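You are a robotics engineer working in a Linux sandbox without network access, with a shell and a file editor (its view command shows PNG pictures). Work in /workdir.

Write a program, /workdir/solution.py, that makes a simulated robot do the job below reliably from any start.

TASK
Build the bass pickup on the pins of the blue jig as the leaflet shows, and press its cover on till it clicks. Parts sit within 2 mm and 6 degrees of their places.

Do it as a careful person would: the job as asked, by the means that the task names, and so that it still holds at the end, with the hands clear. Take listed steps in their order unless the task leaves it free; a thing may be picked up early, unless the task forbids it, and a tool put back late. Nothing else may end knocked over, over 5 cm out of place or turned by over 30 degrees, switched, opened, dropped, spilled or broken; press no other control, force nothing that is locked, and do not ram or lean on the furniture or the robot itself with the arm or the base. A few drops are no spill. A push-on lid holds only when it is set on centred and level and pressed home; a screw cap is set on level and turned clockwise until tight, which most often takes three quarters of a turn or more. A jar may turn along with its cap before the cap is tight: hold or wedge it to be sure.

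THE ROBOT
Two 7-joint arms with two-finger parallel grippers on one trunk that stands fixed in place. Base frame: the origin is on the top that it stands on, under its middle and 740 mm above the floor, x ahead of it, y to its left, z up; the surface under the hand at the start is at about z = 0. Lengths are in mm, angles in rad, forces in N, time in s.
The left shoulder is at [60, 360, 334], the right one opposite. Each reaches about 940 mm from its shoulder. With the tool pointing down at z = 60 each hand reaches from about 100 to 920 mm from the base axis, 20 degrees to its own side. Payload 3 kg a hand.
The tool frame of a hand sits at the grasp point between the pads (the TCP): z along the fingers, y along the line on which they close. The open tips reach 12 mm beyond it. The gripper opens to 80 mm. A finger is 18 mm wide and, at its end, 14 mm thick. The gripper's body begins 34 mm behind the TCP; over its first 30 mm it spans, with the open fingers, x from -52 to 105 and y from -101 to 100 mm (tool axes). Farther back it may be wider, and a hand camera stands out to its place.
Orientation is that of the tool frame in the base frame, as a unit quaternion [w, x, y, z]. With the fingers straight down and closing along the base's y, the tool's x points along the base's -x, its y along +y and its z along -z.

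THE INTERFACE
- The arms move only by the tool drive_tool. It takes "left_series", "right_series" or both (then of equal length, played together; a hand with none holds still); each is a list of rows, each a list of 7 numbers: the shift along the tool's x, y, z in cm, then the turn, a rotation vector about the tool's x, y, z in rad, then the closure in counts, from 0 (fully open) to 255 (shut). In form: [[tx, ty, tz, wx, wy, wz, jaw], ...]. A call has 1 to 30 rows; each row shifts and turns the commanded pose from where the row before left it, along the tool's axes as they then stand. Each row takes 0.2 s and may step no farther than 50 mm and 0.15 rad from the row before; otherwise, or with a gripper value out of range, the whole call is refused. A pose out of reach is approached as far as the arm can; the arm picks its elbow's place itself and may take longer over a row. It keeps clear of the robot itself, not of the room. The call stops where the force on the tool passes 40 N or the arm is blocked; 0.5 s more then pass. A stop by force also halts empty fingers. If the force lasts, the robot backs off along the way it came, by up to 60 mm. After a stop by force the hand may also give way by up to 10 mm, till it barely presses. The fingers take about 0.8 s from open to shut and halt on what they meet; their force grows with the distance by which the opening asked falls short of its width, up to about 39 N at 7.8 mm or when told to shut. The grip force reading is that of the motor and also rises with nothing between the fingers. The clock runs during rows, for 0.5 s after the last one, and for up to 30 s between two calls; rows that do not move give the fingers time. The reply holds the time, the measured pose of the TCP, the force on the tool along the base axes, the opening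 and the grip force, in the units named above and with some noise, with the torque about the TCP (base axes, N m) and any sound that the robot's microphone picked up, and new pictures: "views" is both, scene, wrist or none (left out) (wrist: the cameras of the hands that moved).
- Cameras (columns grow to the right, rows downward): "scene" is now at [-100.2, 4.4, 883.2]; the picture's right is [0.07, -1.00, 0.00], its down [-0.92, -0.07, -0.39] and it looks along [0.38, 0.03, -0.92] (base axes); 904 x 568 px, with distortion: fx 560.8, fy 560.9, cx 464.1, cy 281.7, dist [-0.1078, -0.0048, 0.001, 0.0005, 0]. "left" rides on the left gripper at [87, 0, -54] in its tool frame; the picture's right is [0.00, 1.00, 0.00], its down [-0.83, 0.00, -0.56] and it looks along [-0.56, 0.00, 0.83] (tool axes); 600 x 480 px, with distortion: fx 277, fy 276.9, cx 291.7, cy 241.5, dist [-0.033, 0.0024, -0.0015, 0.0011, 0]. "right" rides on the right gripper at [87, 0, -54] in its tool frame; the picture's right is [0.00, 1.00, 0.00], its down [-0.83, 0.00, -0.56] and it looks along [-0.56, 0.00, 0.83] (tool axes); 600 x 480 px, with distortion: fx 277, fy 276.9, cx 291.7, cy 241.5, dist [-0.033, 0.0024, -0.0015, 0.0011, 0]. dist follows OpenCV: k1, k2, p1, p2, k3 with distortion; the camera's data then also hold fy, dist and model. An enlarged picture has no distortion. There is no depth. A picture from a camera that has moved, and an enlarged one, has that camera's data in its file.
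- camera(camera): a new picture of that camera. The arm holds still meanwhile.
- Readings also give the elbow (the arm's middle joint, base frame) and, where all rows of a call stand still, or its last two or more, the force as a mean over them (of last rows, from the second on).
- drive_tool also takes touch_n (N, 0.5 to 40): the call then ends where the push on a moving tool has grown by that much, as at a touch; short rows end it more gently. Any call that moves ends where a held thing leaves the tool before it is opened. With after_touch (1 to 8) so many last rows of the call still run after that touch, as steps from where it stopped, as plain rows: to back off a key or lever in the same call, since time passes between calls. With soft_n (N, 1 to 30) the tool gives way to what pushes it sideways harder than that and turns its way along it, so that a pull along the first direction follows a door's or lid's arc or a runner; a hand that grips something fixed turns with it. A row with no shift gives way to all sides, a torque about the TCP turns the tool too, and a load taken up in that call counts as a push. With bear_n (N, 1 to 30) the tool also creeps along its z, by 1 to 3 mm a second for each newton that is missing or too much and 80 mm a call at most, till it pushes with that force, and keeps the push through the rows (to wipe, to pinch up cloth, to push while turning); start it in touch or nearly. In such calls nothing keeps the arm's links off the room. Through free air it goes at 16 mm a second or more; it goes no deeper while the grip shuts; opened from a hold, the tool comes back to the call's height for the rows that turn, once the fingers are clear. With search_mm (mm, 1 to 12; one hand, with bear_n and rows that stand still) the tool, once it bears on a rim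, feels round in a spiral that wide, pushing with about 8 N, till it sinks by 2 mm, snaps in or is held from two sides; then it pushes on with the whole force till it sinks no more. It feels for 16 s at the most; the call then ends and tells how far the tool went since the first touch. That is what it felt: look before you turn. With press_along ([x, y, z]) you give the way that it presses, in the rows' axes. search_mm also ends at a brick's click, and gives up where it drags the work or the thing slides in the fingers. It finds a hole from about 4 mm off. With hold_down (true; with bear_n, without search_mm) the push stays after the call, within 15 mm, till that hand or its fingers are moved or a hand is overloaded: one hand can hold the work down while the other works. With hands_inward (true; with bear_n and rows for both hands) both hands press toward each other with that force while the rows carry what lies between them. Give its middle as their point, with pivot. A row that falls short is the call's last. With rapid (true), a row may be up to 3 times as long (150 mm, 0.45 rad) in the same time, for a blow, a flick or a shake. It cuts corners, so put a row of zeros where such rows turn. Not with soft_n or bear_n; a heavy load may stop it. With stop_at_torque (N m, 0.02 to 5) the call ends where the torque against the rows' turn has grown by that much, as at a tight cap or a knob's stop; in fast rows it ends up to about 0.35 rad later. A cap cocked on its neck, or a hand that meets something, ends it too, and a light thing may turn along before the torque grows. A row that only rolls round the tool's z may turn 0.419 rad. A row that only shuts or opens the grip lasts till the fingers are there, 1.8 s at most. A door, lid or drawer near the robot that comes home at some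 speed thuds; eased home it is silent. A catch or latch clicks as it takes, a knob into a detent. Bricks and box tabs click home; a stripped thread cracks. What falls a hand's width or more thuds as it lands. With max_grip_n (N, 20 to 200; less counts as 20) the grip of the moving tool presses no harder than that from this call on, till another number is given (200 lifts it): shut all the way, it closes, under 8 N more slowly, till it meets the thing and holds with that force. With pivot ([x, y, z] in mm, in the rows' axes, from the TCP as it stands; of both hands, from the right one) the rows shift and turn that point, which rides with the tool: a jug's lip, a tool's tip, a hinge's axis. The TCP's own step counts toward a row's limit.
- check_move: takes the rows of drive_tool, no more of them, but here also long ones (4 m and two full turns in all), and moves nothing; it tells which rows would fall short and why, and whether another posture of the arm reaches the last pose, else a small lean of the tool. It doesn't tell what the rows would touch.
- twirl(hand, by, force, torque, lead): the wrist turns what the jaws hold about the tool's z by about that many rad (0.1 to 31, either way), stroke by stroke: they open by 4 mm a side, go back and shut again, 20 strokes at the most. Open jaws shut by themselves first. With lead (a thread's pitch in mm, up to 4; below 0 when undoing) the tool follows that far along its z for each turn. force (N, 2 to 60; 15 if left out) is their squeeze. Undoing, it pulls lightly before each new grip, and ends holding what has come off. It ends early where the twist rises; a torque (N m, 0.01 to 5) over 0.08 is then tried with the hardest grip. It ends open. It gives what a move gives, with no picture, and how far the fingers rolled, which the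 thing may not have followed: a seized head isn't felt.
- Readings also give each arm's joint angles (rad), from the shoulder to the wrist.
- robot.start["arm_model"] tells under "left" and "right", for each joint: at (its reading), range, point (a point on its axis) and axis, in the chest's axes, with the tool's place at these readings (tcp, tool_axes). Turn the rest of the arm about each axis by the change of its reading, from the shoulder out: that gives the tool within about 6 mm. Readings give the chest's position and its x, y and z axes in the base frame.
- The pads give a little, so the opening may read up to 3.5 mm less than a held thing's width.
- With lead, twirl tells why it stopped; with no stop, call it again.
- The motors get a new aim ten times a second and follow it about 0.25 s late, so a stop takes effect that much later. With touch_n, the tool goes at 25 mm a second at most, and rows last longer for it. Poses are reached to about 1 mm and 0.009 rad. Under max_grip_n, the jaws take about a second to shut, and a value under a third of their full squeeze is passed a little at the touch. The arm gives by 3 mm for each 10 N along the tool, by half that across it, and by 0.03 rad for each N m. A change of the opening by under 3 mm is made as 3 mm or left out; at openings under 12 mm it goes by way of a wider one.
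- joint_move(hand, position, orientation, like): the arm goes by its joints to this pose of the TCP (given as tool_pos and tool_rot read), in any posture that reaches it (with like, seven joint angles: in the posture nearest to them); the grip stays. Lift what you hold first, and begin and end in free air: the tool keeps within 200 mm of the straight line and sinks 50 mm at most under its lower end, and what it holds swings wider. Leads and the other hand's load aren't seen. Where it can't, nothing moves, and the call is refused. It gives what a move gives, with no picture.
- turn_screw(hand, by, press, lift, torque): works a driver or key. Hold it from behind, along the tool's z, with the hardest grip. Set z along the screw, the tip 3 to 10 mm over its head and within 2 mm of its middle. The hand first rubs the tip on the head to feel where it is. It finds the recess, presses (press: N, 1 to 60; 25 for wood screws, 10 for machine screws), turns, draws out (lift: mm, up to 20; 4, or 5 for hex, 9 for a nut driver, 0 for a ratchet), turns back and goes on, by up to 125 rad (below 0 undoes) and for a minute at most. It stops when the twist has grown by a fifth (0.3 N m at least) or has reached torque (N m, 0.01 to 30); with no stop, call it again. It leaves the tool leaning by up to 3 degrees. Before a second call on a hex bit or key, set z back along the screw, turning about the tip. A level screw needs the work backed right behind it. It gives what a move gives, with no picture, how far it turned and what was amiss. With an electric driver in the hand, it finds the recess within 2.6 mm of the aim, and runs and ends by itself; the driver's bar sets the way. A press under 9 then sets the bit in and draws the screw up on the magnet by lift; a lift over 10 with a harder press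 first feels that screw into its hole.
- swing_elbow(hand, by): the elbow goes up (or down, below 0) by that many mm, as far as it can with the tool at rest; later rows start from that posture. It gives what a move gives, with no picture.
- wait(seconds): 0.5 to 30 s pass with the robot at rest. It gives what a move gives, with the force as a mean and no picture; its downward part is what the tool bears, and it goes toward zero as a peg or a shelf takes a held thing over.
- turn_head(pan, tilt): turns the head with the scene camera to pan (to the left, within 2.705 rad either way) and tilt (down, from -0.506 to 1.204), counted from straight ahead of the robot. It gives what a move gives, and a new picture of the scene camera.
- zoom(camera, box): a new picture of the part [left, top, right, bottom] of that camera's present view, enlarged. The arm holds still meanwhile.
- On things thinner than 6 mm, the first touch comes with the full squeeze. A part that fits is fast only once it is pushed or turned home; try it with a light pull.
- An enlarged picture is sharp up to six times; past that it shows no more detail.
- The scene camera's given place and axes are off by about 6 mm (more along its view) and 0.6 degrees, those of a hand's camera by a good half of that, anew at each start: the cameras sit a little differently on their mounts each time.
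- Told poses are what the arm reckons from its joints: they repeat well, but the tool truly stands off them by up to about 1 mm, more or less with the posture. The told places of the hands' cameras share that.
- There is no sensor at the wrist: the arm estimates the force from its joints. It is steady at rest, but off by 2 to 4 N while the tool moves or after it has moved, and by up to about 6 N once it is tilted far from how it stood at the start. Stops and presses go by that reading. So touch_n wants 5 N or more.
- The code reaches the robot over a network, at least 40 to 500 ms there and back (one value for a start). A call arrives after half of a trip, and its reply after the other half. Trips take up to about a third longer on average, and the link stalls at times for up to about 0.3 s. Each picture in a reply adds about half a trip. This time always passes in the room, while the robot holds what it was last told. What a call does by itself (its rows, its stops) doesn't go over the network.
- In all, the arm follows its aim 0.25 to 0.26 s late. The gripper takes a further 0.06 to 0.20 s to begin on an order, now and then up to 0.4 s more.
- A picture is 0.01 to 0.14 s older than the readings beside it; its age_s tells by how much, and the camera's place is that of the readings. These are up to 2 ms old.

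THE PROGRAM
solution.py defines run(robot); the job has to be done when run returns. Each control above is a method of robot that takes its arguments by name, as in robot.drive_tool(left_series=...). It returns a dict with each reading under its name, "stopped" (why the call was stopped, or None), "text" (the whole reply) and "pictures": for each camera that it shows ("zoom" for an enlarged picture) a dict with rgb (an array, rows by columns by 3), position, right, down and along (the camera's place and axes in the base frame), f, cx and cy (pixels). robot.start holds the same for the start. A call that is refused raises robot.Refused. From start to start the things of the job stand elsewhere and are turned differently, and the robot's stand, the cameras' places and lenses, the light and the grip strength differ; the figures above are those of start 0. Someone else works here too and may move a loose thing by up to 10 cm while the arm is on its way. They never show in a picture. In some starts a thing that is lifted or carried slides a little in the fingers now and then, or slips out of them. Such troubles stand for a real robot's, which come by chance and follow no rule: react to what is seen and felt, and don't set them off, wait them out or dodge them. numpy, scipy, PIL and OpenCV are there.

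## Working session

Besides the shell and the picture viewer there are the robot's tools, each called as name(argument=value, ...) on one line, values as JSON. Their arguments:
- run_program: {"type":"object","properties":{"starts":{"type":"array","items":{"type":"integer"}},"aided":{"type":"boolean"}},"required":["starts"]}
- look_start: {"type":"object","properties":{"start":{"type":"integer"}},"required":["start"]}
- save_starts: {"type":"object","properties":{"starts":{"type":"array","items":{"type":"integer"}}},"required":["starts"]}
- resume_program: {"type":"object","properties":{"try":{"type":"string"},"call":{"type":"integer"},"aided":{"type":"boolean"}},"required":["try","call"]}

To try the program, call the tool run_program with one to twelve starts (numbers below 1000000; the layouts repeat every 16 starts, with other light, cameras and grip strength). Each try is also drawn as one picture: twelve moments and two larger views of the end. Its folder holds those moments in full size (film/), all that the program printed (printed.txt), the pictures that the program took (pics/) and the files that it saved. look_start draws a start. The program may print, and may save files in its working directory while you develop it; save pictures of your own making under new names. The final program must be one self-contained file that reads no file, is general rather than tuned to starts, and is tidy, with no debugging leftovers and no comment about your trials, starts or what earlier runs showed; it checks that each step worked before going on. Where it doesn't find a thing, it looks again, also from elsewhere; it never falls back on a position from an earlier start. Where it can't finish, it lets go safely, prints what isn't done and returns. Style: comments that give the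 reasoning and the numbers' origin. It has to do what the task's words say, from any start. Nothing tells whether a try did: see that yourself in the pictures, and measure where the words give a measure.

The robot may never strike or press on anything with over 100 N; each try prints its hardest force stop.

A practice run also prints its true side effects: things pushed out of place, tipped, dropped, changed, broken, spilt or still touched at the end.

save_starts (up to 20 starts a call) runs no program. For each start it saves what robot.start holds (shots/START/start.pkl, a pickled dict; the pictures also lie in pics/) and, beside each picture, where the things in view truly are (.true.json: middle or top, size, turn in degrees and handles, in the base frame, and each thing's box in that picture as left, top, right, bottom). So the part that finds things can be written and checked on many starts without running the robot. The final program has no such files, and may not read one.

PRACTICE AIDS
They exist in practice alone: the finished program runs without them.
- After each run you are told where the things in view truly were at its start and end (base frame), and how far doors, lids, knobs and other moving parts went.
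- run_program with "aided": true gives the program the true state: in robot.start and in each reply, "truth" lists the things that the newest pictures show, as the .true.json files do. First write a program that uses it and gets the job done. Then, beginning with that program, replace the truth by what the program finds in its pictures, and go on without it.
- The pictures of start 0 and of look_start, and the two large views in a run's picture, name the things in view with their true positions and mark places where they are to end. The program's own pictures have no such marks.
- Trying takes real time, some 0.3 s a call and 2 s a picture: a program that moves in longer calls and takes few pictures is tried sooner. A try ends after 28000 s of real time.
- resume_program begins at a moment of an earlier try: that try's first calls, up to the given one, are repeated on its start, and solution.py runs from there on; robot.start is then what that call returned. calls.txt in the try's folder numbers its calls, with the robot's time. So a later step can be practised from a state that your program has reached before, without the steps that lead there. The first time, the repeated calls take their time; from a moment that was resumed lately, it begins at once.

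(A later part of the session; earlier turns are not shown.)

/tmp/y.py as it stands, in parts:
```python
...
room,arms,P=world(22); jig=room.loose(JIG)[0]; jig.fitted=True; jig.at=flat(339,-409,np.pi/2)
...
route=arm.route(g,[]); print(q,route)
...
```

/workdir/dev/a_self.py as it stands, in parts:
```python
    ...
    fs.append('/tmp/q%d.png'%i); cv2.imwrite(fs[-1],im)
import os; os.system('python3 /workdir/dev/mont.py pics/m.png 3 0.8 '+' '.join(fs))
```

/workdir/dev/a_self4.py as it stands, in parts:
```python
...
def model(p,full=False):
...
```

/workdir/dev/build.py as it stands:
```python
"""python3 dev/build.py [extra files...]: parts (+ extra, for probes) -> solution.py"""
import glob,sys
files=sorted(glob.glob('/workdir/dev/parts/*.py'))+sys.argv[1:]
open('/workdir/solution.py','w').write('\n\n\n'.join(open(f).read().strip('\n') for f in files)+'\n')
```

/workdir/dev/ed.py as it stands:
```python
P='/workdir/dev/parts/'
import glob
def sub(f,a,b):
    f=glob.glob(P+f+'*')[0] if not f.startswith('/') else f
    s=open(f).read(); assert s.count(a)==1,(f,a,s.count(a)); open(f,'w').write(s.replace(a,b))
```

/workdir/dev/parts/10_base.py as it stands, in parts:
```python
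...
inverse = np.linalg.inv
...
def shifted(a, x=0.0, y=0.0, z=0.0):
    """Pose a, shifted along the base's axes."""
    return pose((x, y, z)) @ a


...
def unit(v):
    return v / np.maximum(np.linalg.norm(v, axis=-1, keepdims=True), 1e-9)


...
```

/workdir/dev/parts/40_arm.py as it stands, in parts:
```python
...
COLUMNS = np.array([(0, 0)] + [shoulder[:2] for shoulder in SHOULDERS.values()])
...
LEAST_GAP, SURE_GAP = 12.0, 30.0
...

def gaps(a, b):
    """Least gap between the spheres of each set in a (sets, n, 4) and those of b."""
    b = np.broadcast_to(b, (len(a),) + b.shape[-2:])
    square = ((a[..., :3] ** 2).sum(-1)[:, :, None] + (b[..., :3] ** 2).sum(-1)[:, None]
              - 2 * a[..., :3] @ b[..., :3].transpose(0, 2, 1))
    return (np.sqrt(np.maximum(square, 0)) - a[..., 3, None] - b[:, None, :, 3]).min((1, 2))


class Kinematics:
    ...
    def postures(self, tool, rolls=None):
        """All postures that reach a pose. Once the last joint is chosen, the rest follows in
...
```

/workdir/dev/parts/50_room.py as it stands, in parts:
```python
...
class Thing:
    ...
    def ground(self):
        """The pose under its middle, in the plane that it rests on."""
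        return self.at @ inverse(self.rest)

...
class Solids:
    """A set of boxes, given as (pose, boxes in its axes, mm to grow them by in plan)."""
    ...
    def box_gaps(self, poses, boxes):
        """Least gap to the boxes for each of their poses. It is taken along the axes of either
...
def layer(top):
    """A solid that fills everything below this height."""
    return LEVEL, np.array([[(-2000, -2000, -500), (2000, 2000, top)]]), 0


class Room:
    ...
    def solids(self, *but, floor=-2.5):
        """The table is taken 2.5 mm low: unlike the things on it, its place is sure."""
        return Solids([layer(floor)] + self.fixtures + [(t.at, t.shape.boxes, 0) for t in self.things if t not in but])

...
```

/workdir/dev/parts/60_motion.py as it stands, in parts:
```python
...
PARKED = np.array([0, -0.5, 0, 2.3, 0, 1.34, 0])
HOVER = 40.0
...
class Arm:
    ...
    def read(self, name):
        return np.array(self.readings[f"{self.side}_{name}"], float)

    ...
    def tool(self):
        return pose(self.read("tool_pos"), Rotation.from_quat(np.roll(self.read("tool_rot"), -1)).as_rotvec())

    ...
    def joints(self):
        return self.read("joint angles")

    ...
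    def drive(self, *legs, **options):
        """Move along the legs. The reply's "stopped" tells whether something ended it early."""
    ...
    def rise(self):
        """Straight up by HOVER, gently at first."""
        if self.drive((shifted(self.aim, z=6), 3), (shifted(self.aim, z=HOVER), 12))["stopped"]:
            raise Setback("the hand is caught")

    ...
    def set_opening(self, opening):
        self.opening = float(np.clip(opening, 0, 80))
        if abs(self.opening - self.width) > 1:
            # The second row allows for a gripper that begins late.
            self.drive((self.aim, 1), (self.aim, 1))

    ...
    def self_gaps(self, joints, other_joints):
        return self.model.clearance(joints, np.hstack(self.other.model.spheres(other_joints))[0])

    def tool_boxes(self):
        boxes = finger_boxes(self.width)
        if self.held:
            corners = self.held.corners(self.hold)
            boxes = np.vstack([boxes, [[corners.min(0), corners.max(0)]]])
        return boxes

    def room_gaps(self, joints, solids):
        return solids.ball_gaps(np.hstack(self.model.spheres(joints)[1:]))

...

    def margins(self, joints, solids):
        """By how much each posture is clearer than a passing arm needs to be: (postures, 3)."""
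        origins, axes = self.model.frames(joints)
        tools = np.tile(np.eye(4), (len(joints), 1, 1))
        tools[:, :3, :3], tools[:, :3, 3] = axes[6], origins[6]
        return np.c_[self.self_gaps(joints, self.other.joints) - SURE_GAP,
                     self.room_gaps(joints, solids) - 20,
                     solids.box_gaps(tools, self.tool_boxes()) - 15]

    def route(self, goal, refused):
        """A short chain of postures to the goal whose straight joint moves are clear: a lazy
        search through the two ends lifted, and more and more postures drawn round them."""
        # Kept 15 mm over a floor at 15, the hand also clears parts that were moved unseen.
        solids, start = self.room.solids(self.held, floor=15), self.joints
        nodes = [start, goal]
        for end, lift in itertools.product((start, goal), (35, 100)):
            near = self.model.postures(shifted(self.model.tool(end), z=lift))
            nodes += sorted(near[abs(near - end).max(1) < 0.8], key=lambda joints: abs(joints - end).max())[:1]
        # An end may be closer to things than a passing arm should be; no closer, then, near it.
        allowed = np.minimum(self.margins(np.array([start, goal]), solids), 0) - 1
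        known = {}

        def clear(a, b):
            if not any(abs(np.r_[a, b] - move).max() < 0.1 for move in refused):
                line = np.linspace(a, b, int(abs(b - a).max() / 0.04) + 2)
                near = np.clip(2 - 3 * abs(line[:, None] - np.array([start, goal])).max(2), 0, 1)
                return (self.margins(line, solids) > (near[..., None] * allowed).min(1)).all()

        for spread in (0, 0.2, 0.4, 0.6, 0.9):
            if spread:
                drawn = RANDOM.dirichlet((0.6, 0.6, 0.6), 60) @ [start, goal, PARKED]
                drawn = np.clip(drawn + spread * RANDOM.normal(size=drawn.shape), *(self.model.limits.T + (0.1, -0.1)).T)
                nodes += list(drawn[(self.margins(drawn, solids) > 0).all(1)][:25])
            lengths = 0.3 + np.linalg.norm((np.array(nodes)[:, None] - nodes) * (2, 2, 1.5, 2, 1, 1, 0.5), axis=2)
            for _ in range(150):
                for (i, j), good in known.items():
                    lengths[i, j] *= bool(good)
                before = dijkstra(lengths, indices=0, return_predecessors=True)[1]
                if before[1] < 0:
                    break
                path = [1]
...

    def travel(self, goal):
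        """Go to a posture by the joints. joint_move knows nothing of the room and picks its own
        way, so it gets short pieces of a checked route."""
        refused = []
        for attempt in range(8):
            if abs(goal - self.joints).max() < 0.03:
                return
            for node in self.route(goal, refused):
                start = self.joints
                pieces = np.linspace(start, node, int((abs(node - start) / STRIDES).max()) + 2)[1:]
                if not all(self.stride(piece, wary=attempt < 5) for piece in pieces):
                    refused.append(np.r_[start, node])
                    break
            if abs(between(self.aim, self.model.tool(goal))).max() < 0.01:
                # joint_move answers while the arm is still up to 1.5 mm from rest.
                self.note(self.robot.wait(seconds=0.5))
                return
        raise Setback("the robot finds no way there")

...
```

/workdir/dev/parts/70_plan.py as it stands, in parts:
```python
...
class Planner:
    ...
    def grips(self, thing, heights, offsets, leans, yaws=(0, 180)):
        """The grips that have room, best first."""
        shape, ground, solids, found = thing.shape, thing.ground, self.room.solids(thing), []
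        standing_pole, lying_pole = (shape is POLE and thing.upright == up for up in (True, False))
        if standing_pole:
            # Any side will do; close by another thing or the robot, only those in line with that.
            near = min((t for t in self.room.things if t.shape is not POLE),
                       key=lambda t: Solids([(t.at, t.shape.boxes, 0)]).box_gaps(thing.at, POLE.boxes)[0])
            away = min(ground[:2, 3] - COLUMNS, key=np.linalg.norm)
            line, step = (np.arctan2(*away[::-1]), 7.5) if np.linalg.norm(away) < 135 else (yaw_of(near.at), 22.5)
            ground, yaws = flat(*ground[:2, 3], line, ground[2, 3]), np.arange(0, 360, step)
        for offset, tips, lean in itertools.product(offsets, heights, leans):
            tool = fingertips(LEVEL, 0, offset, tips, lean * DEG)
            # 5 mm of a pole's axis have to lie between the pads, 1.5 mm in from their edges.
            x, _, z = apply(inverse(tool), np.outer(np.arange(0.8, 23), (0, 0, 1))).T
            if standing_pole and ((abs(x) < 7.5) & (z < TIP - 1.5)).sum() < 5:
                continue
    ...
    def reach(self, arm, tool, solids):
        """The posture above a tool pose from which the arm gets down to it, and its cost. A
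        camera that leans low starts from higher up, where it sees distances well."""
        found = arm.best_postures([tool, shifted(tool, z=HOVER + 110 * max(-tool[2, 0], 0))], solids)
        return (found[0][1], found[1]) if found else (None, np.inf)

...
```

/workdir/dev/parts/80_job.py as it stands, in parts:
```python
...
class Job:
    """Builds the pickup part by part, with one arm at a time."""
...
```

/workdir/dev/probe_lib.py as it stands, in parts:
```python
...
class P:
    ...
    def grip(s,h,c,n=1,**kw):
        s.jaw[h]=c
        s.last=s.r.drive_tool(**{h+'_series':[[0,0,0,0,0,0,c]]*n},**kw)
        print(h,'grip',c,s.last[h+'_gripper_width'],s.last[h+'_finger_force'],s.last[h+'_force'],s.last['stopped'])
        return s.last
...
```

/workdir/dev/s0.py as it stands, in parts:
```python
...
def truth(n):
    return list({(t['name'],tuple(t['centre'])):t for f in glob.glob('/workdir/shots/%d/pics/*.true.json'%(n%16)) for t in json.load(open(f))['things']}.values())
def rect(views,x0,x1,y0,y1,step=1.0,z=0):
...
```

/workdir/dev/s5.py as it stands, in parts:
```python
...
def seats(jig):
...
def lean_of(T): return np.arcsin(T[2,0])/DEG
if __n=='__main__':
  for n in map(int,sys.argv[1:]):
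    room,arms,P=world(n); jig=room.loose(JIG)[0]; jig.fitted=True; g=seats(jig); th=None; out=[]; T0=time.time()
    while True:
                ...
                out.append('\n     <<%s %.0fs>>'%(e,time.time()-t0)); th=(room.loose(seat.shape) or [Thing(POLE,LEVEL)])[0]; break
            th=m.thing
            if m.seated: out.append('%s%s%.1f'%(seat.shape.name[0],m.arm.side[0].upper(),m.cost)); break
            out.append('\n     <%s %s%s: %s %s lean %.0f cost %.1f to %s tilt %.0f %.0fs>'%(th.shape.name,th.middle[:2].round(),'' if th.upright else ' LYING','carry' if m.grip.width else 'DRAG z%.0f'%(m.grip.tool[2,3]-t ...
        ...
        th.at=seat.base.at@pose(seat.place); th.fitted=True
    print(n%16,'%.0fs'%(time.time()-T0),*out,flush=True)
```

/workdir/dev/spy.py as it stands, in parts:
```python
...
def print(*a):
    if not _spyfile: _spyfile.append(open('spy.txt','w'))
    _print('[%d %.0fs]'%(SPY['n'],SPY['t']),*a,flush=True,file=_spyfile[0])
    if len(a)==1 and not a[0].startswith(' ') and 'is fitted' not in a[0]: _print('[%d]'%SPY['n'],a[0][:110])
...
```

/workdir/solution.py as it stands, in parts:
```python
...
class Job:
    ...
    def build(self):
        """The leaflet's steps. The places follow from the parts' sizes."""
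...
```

View /workdir/runs/041_start70/film.png

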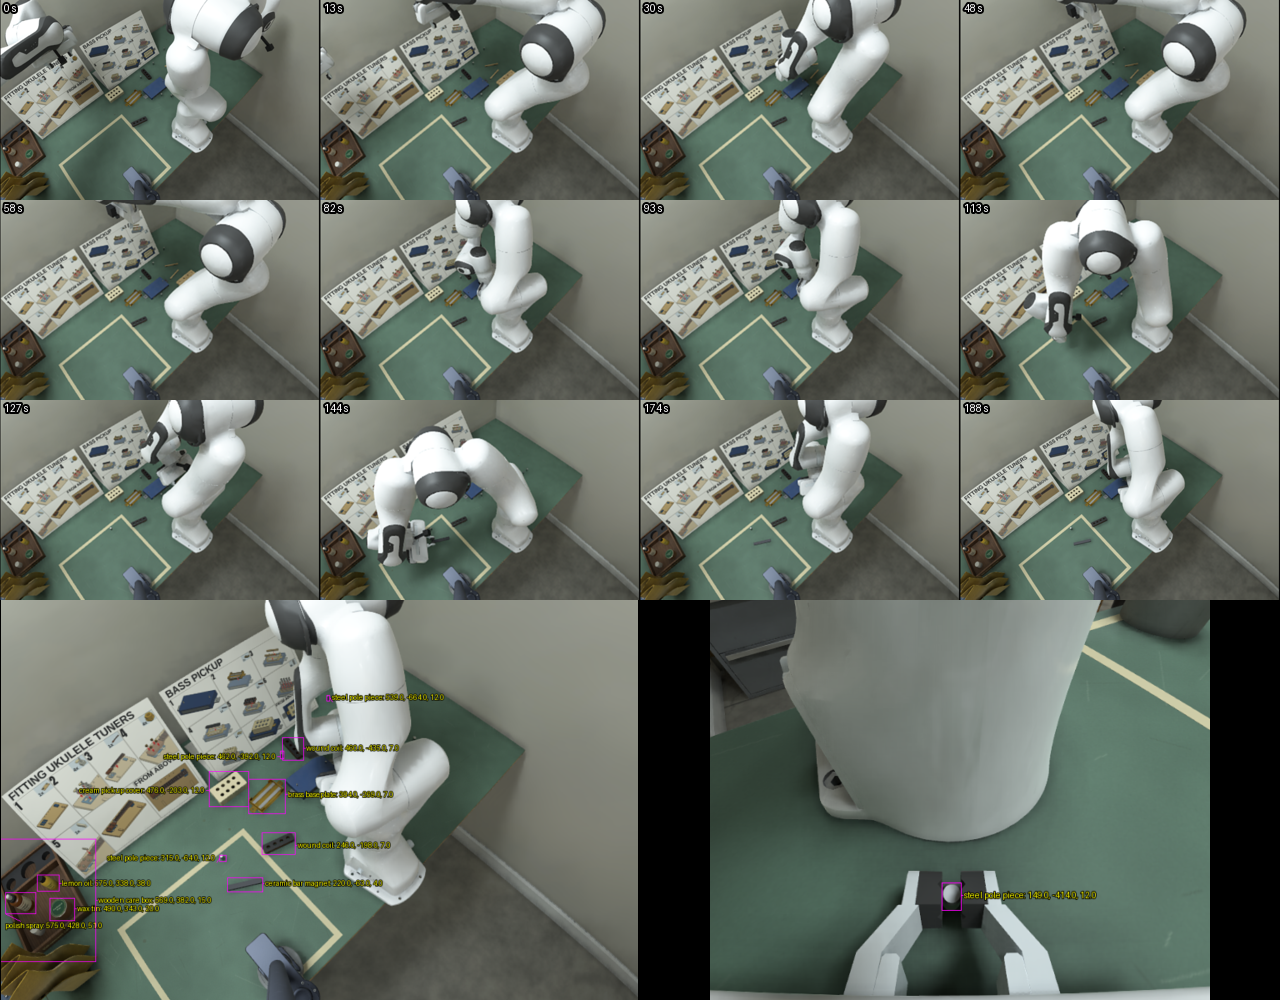

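```bash
cd /workdir; cat > dev/p_short.py <<'E'
def run(robot):
    job=Job(robot); arm=job.arms[0]; np.set_printoptions(precision=2,suppress=True,linewidth=200)
    arm.drive((shifted(arm.aim,z=60),40)); arm.travel(PARKED); arm.set_opening(10)
    q=np.array([-0.54,0.32,0,2.83,0,1.13,0]); e=np.array([0.175,0.455,0,2.475,0,1.345,0])
    T=shifted(arm.model.tool(q),10,-6,z=30)
    P=arm.model.postures(shifted(T,60,-36,60)); q1=P[abs(P-q).max(1).argmin()]
    job.room.fixtures=[]
    arm.travel(q1)
    def say(r): print(arm.tool[:3,3].round(1),arm.joints.round(2),r['right_force'],[l[:140] for l in r['text'].split('\n') if 'reach' in l or 'command' in l])
    for pace in (12,):
        say(arm.drive((shifted(T,60,-36),12),(shifted(T,-10,6),10)))
        say(arm.drive(*[(shifted(arm.model.tool(s),z=30),pace) for s in np.linspace(q,e,7)[1:]]))
    robot.zoom(camera='scene',box=[450,150,904,450])
E
python3 dev/build.py dev/p_short.py
```

```text
(no output)
```

run_program(starts=[6], aided=true)

```text
start 6: the program ran to its end; ended at 21 s after 10 calls; force stops 0; side effects: none; picture: runs/042_start6/film.png
truly, at the start (base frame, mm): brass baseplate middle [384.0, -269.0, 7.0], turned 97.0 degrees; ceramic bar magnet middle [159.0, -475.0, 4.0], turned 180.0 degrees; maple spacer middle [338.0, -562.0, 4.0], turned -81.0 degrees; wound coil middle [246.0, -198.0, 7.0], turned 74.0 degrees; maple spacer middle [405.0, -602.0, 4.0], turned -120.0 degrees; wound coil middle [460.0, -435.0, 7.0], turned -6.0 degrees; steel pole piece middle [217.0, -733.0, 12.0], turned 131.0 degrees; steel pole piece middle [462.0, -392.0, 12.0], turned -20.0 degrees; steel pole piece middle [491.0, -522.0, 12.0], turned -156.0 degrees; steel pole piece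 middle [216.0, -697.0, 12.0], turned 124.0 degrees; steel pole piece middle [149.0, -413.0, 12.0], turned -144.0 degrees; steel pole piece middle [539.0, -664.0, 12.0], turned 141.0 degrees; steel pole piece middle [282.0, -398.0, 12.0], turned -158.0 degrees; steel pole piece middle [239.0, -434.0, 12.0], turned -170.0 degrees; cream pickup cover middle [476.0, -203.0, 12.0], turned -91.0 degrees; ukulele neck leaflet middle [627.0, 48.0, 133.0], turned -90.0 degrees
truly, at the end (base frame, mm): brass baseplate middle [384.0, -269.0, 7.0], turned 97.0 degrees; ceramic bar magnet middle [159.0, -475.0, 4.0], turned 180.0 degrees; maple spacer middle [338.0, -562.0, 4.0], turned -81.0 degrees; wound coil middle [246.0, -198.0, 7.0], turned 74.0 degrees; maple spacer middle [405.0, -602.0, 4.0], turned -120.0 degrees; steel pole piece middle [217.0, -733.0, 12.0], turned 131.0 degrees; steel pole piece middle [491.0, -522.0, 12.0], turned -156.0 degrees; steel pole piece middle [149.0, -413.0, 12.0], turned -144.0 degrees; steel pole piece middle [539.0, -664.0, 12.0], turned 141.0 degrees; steel pole piece middle [282.0, -398.0, 12.0], turned -158.0 degrees; steel pole piece middle [239.0, -434.0, 12.0], turned -170.0 degrees; cream pickup cover middle [476.0, -203.0, 12.0], turned -91.0 degrees; ukulele neck leaflet middle [627.0, 48.0, 133.0], turned -90.0 degrees; pole block middle [252.0, -592.0, 7.0], turned -90.0 degrees; bass pickup leaflet middle [625.0, -403.0, 133.0], turned -88.0 degrees
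[ 157.1 -418.    86.9] [-0.52  0.2  -0.01  2.84  0.    1.24 -0.01] [-0.7, 1.8, 0.1] ["right hand out of reach, approached as far as the arm can: row 14 (row 14: the arm would meet the robot's body; short by 7.0 mm and 0.0 rad)"]
[ 280.9 -321.    85.8] [-0.15  0.39  0.3   2.5  -0.09  1.42  0.11] [-0.4, 3.2, 0.1] []
```

```bash
cd /workdir; python3 - <<'E'
exec(open('/workdir/dev/ed.py').read())
sub('60','''        """Straight up by HOVER, gently at first."""
        if self.drive((shifted(self.aim, z=6), 3), (shifted(self.aim, z=HOVER), 12))["stopped"]:''','''        """Up by HOVER, gently at first. Right beside its own base the robot only lets a hand rise
        that also draws away."""
        away = off_column(self.aim)
        way = np.r_[0.6 * unit(away) * (np.linalg.norm(away) < 125), 1]
        if self.drive((shifted(self.aim, *6 * way), 3), (shifted(self.aim, *HOVER * way), 12))["stopped"]:''')
sub('40','''def gaps(a, b):''','''def off_column(at):
    """Where a pose lies in plan from the nearest of the mast and the bases."""
    return min(at[:2, 3] - COLUMNS, key=np.linalg.norm)


def gaps(a, b):''')
sub('70',"away = min(ground[:2, 3] - COLUMNS, key=np.linalg.norm)","away = off_column(ground)")
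sub('60','''    def margins(self, joints, solids):
        """By how much each posture is clearer than a passing arm needs to be: (postures, 3)."""''','''    def margins(self, joints, obstacles):
        """By how much each posture is clearer than a passing arm needs to be: of the robot itself,
        and with its links and its fingers of each of the obstacles."""''')
sub('60','''        return np.c_[self.self_gaps(joints, self.other.joints) - SURE_GAP,
                     self.room_gaps(joints, solids) - 20,
                     solids.box_gaps(tools, self.tool_boxes()) - 15]''','''        return np.transpose([self.self_gaps(joints, self.other.joints) - SURE_GAP]
                            + [self.room_gaps(joints, solids) - 35 for solids in obstacles]
                            + [solids.box_gaps(tools, self.tool_boxes()) - 15 for solids in obstacles])''')
sub('60','''        solids, start = self.room.solids(self.held, floor=15), self.joints
''','''        obstacles, start = (Solids([layer(15)]), self.room.solids(self.held)), self.joints
''')
s=open(P+'60_motion.py').read()
a=s.index('    def route('); b=s.index('    def travel(')
body=s[a:b].replace('goal]), solids)','goal]), obstacles)').replace('margins(line, solids)','margins(line, obstacles)').replace('margins(drawn, solids)','margins(drawn, obstacles)')
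open(P+'60_motion.py','w').write(s[:a]+body+s[b:])
E
python3 dev/build.py;  OMP_NUM_THREADS=1 python3 /tmp/y.py | sed 's/array//g' | head -2; ls dev/s6.py && head -30 dev/s6.py
```

```text
right [-0.54  0.27 -0.    2.84  0.    1.17 -0.  ] [ 268. -112.]
[-0.54  0.32 -0.    2.83  0.    1.13 -0.  ] [([-0.54,  0.17,  0.  ,  2.86, -0.  ,  1.25, -0.  ]), ([ 0.88,  0.36,  0.02,  2.16, -0.04,  1.75, -0.01]), ([ 0.89,  0.59, -0.  ,  2.12, -0.03,  1.56, -0.01])]
dev/s6.py
__name__='x'
exec(open('/workdir/dev/s5.py').read())
def show(n,xy,remove=(),top=5,bare=0):
    room,arms,P=world(n)
    near=lambda xy:min(room.things,key=lambda t:np.hypot(*(t.middle[:2]-xy)))
    for r in remove: room.things.remove(near(r))
    th=near(xy)
    if bare: room.things=[t for t in room.things if t is th or t.shape in (JIG,BLOCK,COVER)]
    heights = [3.5] if th.shape is not POLE else [8, 12, 16] if th.upright else [1.5]
    G=P.grips(th, heights, GRIPS[th.shape][1], (0, 15, -15, 30, -28, 45, 51, 55, 60),(0, 180) if th.upright else (0, 22, 90, 158, 180, 202, 270, 338))
    S=room.solids(th); print(n,th.shape.name,th.middle.round(),len(G))
    for a in arms:
        R=[]
        for g in G[:300]:
            q,c=P.reach(a,g.tool,S)
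            if q is not None: R.append((c+g.bias,g,q))
        R.sort(key=lambda r:r[0])
        for c,g,q in R[:top]: print('  ',a.side,'%.1f'%c,'lean %.0f yaw %.0f'%(lean_of(g.tool),wrap(yaw_of(g.tool)+np.pi)/DEG),g.tool[:3,3].round(),'w',g.width,q,'own %.0f'%a.self_gaps(q[None],PARKED)[0])
if len(sys.argv)==1:
    show(29,(55,-94)); show(29,(40,-114),bare=1); show(16,(78,-246),top=2,bare=1); show(22,(149,-413),[(159,-475)],top=2,bare=1)
```

```bash
cd /workdir; cat > dev/s7.py <<'E'
"""routes for all moves of a layout, offline"""
src=open('/workdir/dev/s5.py').read()
src=src.replace("if __n=='__main__':","""
def put(a,q,w=80):
    T=a.model.tool(q); a.readings.update({a.side+'_joint angles':q,a.side+'_tool_pos':T[:3,3],a.side+'_tool_rot':np.roll(Rotation.from_matrix(T[:3,:3]).as_quat(),1),a.side+'_gripper_width':w}); a.aim=T
ST=dict(n=0,nodes=0,t=0,worst=0)
def go(a,q,w,what):
    t0=time.time()
    if abs(q-a.joints).max()>.03:
        try: r=a.route(q,[]); ST['n']+=1; ST['nodes']+=len(r)
        except Setback: print('NO ROUTE',what,a.side,a.joints.round(2),q.round(2))
    ST['t']+=time.time()-t0; ST['worst']=max(ST['worst'],time.time()-t0); put(a,q,w)
def do(m,seat,room,P):
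    a=m.arm; go(a.other,PARKED,80,'park'); go(a,m.posture,80,'to '+m.thing.shape.name)
    if m.grip.width:
        a.hold=inverse(m.grip.tool)@m.thing.at; a.held=m.thing
        Q=a.model.postures(shifted(m.grip.tool,z=HOVER)); put(a,Q[abs(Q-m.posture).max(1).argmin()],m.grip.width)
        q,_=P.reach(a,shifted(m.goal,z=seat.entry/2*m.seated)@inverse(a.hold),room.solids(m.thing))
        go(a,q,m.grip.width,'with '+m.thing.shape.name); a.held=None
if __n=='__main__':""")
src=src.replace("            th=m.thing\n","            th=m.thing; do(m,seat,room,P)\n").replace("g=seats(jig);","g=seats(jig); [put(a,PARKED) for a in arms];").replace("*out,flush","ST,flush")
exec(src)
E
export OMP_NUM_THREADS=1; (python3 dev/s7.py 16 17 18 19 20 21 22 23 > /tmp/a2.txt 2>&1 &  python3 dev/s7.py 24 25 26 27 28 29 30 31 > /tmp/b2.txt 2>&1; wait); cat /tmp/a2.txt /tmp/b2.txt | cut -c1-170 | sed -E 's/([0-9]\.[0-9]{2})[0-9]+/\1/g'
```

```text
0 15s {'n': 37, 'nodes': 41, 't': 1.10, 'worst': 0.18}
1 13s {'n': 72, 'nodes': 84, 't': 2.23, 'worst': 0.24}
2 11s {'n': 103, 'nodes': 123, 't': 3.11, 'worst': 0.24}
3 16s {'n': 140, 'nodes': 168, 't': 4.12, 'worst': 0.24}
4 18s {'n': 174, 'nodes': 209, 't': 5.13, 'worst': 0.24}
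5 15s {'n': 210, 'nodes': 248, 't': 6.50, 'worst': 0.50}
6 61s {'n': 258, 'nodes': 344, 't': 42.41, 'worst': 5.49}
7 13s {'n': 295, 'nodes': 388, 't': 43.87, 'worst': 5.49}
8 16s {'n': 38, 'nodes': 47, 't': 1.21, 'worst': 0.14}
9 16s {'n': 75, 'nodes': 93, 't': 2.69, 'worst': 0.27}
10 21s {'n': 119, 'nodes': 150, 't': 5.68, 'worst': 1.36}
11 14s {'n': 156, 'nodes': 193, 't': 6.56, 'worst': 1.36}
12 30s {'n': 198, 'nodes': 244, 't': 8.98, 'worst': 1.36}
13 20s {'n': 238, 'nodes': 296, 't': 10.48, 'worst': 1.36}
14 11s {'n': 271, 'nodes': 334, 't': 12.01, 'worst': 1.36}
15 16s {'n': 307, 'nodes': 376, 't': 13.02, 'worst': 1.36}
```

```bash
cd /workdir; ls shots | tr '\n' ' '; python3 - <<'E'
import json,glob,cv2,numpy as np,os
ims=[]
for d in sorted(glob.glob('shots/*'),key=lambda s:int(s.split('/')[-1]) if s.split('/')[-1].isdigit() else 0):
    for f in glob.glob(d+'/pics/*.true.json'):
        T=json.load(open(f)); T=T if isinstance(T,list) else T.get('things',T)
        for t in T:
            if t['name']=='bass pickup leaflet':
                b=[v for k,v in t.items() if 'box' in k][0]; im=cv2.imread(f.replace('.true.json','.png'))
                if b[0]>2 and b[1]>2 and b[2]<im.shape[1]-2 and b[3]<im.shape[0]-2 and b[2]-b[0]>200:
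                    c=im[int(b[1]):int(b[3]),int(b[0]):int(b[2])]
                    if 'scene' not in f: c=c[::-1,::-1]
                    c=cv2.resize(c,(400,260),interpolation=cv2.INTER_CUBIC); cv2.putText(c,d[6:],(2,14),0,.5,(0,0,255),2); ims.append(c)
print(len(ims))
ims=ims[:12]
while len(ims)%4: ims.append(ims[0]*0)
cv2.imwrite('pics/m.png',np.vstack([np.hstack(ims[i:i+4]) for i in range(0,len(ims),4)]))
E
```

```text
0 1 10 11 12 13 14 15 2 3 4 5 6 7 8 9 6
```

View /workdir/pics/m.png

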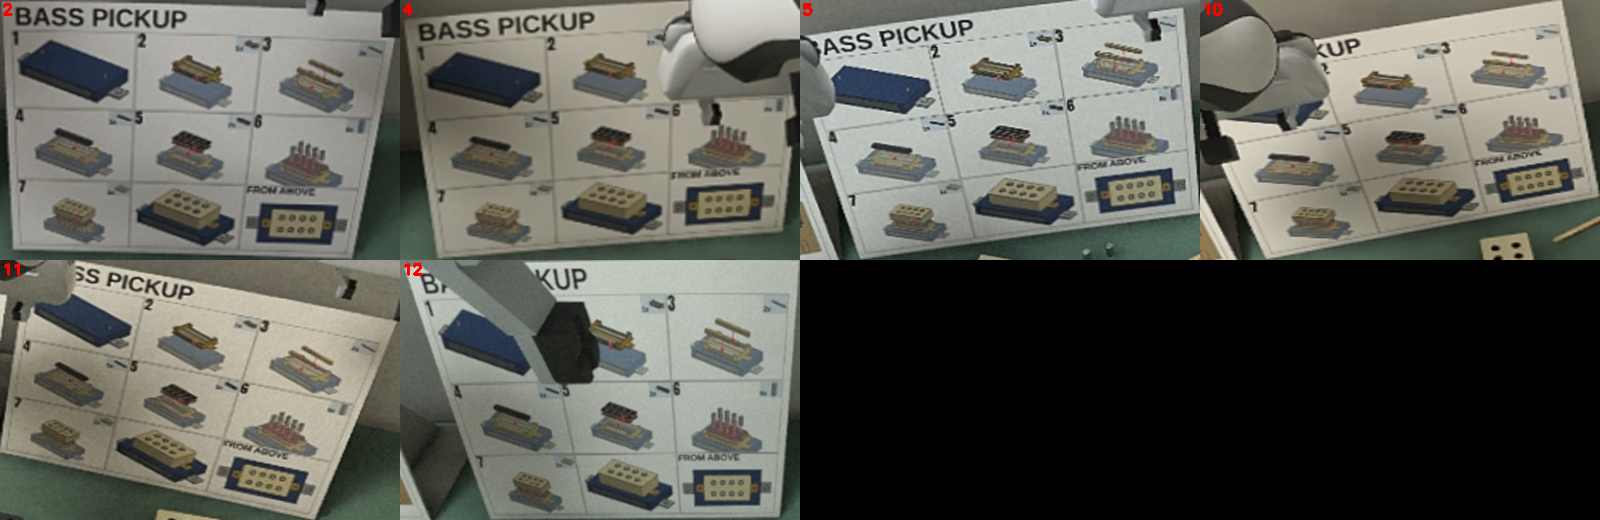

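```bash
cd /workdir; cat > dev/parts/00_head.py <<'E'
"""Builds the bass pickup on the pins of the blue jig, in the leaflet's order: the baseplate, two
spacers, the magnet, two coils, eight pole pieces, and the cover, pressed on till it clicks.

The scene camera finds the parts by their tones and outlines. The seats have under 1 mm of play, so
each part is then measured by a hand's camera: on the table, in the fingers in the same view as its
seat, and once more after it is let go. A part that no upright grip reaches is first carried,
dragged or stood up to where one does. After any setback the hands are cleared, the table is looked
over again, and the step is repeated from what shows then.
"""
E
python3 - <<'E'
s=open('/workdir/dev/build.py').read()
s=s.replace("'\\n\\n\\n'.join(open(f).read().strip('\\n') for f in files)+'\\n'","'\\n\\n\\n'.join(open(f).read().strip('\\n') for f in files).replace('\"\"\"\\n\\n\\nimport','\"\"\"\\nimport',1)+'\\n'")
open('/workdir/dev/build.py','w').write(s)
E
python3 dev/build.py; head -12 solution.py | tail -5; grep -nE '^.{117,}$' dev/parts/*.py | sed 's/dev.parts.//' | cut -c1-175; python3 -m pyflakes solution.py 2>&1 | head
```

```text
over again, and the step is repeated from what shows then.
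"""
import contextlib
import itertools
from collections import namedtuple
40_arm.py:86:        for origin, axes, link in zip(*self.frames(joints), self.links[:6] + [np.vstack([self.links[6], *on_hand])]):
50_room.py:164:        return Solids([layer(floor)] + self.fixtures + [(t.at, t.shape.boxes, 0) for t in self.things if t not in but])
55_survey.py:82:        like = np.exp(-(((self.tones - np.float32(tone[0])) / np.float32(tone[1])) ** 2).sum(2) ** 2 / 6) * self.open
55_survey.py:99:                scores = np.array([cv2.filter2D(like[part], -1, k, borderType=cv2.BORDER_CONSTANT) for k in kernels])
60_motion.py:205:                drawn = np.clip(drawn + spread * RANDOM.normal(size=drawn.shape), *(self.model.limits.T + (0.1, -0.1)).T)
60_motion.py:271:        uv, pad = local[:, :2] / local[:, 2:] * lens["f"] + (lens["cx"], lens["cy"]), border * lens["f"] / local[:, 2:]
60_motion.py:276:        picture = self.robot.zoom(camera=self.side, box=[*corner.tolist(), *(corner + span).tolist()])["pictures"]["zoom"]
70_plan.py:53:        return sum(np.hypot(*(tool[:2, 3] - thing.middle[:2])) < 10 + thing.shape.size[0] / 2 for tool in self.failed)
70_plan.py:110:                if goal is not None and move.cost + extra < least and move.arm.may_reach(move.posture, move.grip.tool):
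70_plan.py:149:        awkward = np.hypot(*(self.spots - (310, 0.2 * arm.model.shoulder[1])).T) + np.maximum(self.spots[:, 0] - 350, 0)
70_plan.py:161:                        ways.append((sum(costs) + 0.1 * abs(postures[0] - posture).max() + self.penalty(tools[0]), goal))
70_plan.py:175:        grips = self.grips(thing, heights, GRIPS[thing.shape][1], (0, 15, -15, 30, -28, 45, STEEP, 55, 60, 65), yaws)
70_plan.py:176:        return self.best_move(thing, grips, lambda move, hold: (0, self.open_spot(move.arm, move.posture, thing, hold, thing.rest)))
70_plan.py:212:            for far, way in sorted(itertools.product(range(25, 160, 15), ways), key=lambda s: s[0] + 0.3 * abs(s[1])):
70_plan.py:232:        if thing.shape in (POLE, PLATE) or not thing.upright or apart(thing.at, seat.base.at @ pose(seat.place)) > 4:
75_eyes.py:48:            uv = centre + ray * lens["f"] * (1 + lens["dist"][0] * np.minimum((ray ** 2).sum(1, keepdims=True), 1.5))
75_eyes.py:54:        spheres = [MAST[MAST[:, 2] < 400], BASES] + [np.hstack(arm.model.spheres(arm.joints))[0] for arm in self.arms]
75_eyes.py:68:        for (turn, bands), arm in itertools.product(((-np.pi, ((-20, 230), (190, 440))), (0, ((350, 620),))), self.arms):
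75_eyes.py:95:                if missing().get(thing.shape, 0) > 0 and not (table.is_bare(thing) or any(map(thing.overlaps, things))):
75_eyes.py:124:        self.scene, self.doubt = flat(0, 0, 0, -jig.at[2, 3]) @ level(jig.at) @ inverse(seen) @ flat(0, 0, 0, seen[2, 3]), 0.0
75_eyes.py:135:                ways.append((cost + 0.3 * abs(posture - arm.joints).max() + 2 * arm.parked + 2 * (yaw in ASLANT), arm, posture))
75_eyes.py:166:        near = [t for t in self.room.things if not (t.exact or t.fitted) and apart(t.at, thing.at) < 60 + t.shape.size[0]]
75_eyes.py:179:        at, support = fit(thing.shape, view.tool @ arm.hold, (1.5, 1.5, 0.6, 1, 1, 0.01) if round_ else (1.5, 1, 0.6, 1, 0.25, 1),
75_eyes.py:183:            guesses = [view.tool @ pose((x, 0, 8 + z), (0, turn * DEG, 0)) @ pose((0, 0, -8)) @ arm.hold for x, z, turn in slides]
75_eyes.py:184:            slid = best_fit(thing.shape, guesses, (2, 2, 2, 3, 3, 0.01) if round_ else (3, 1, 2, 1, 3, 1), [view], hiders, 2.0)
python3.13: No module named pyflakes
```

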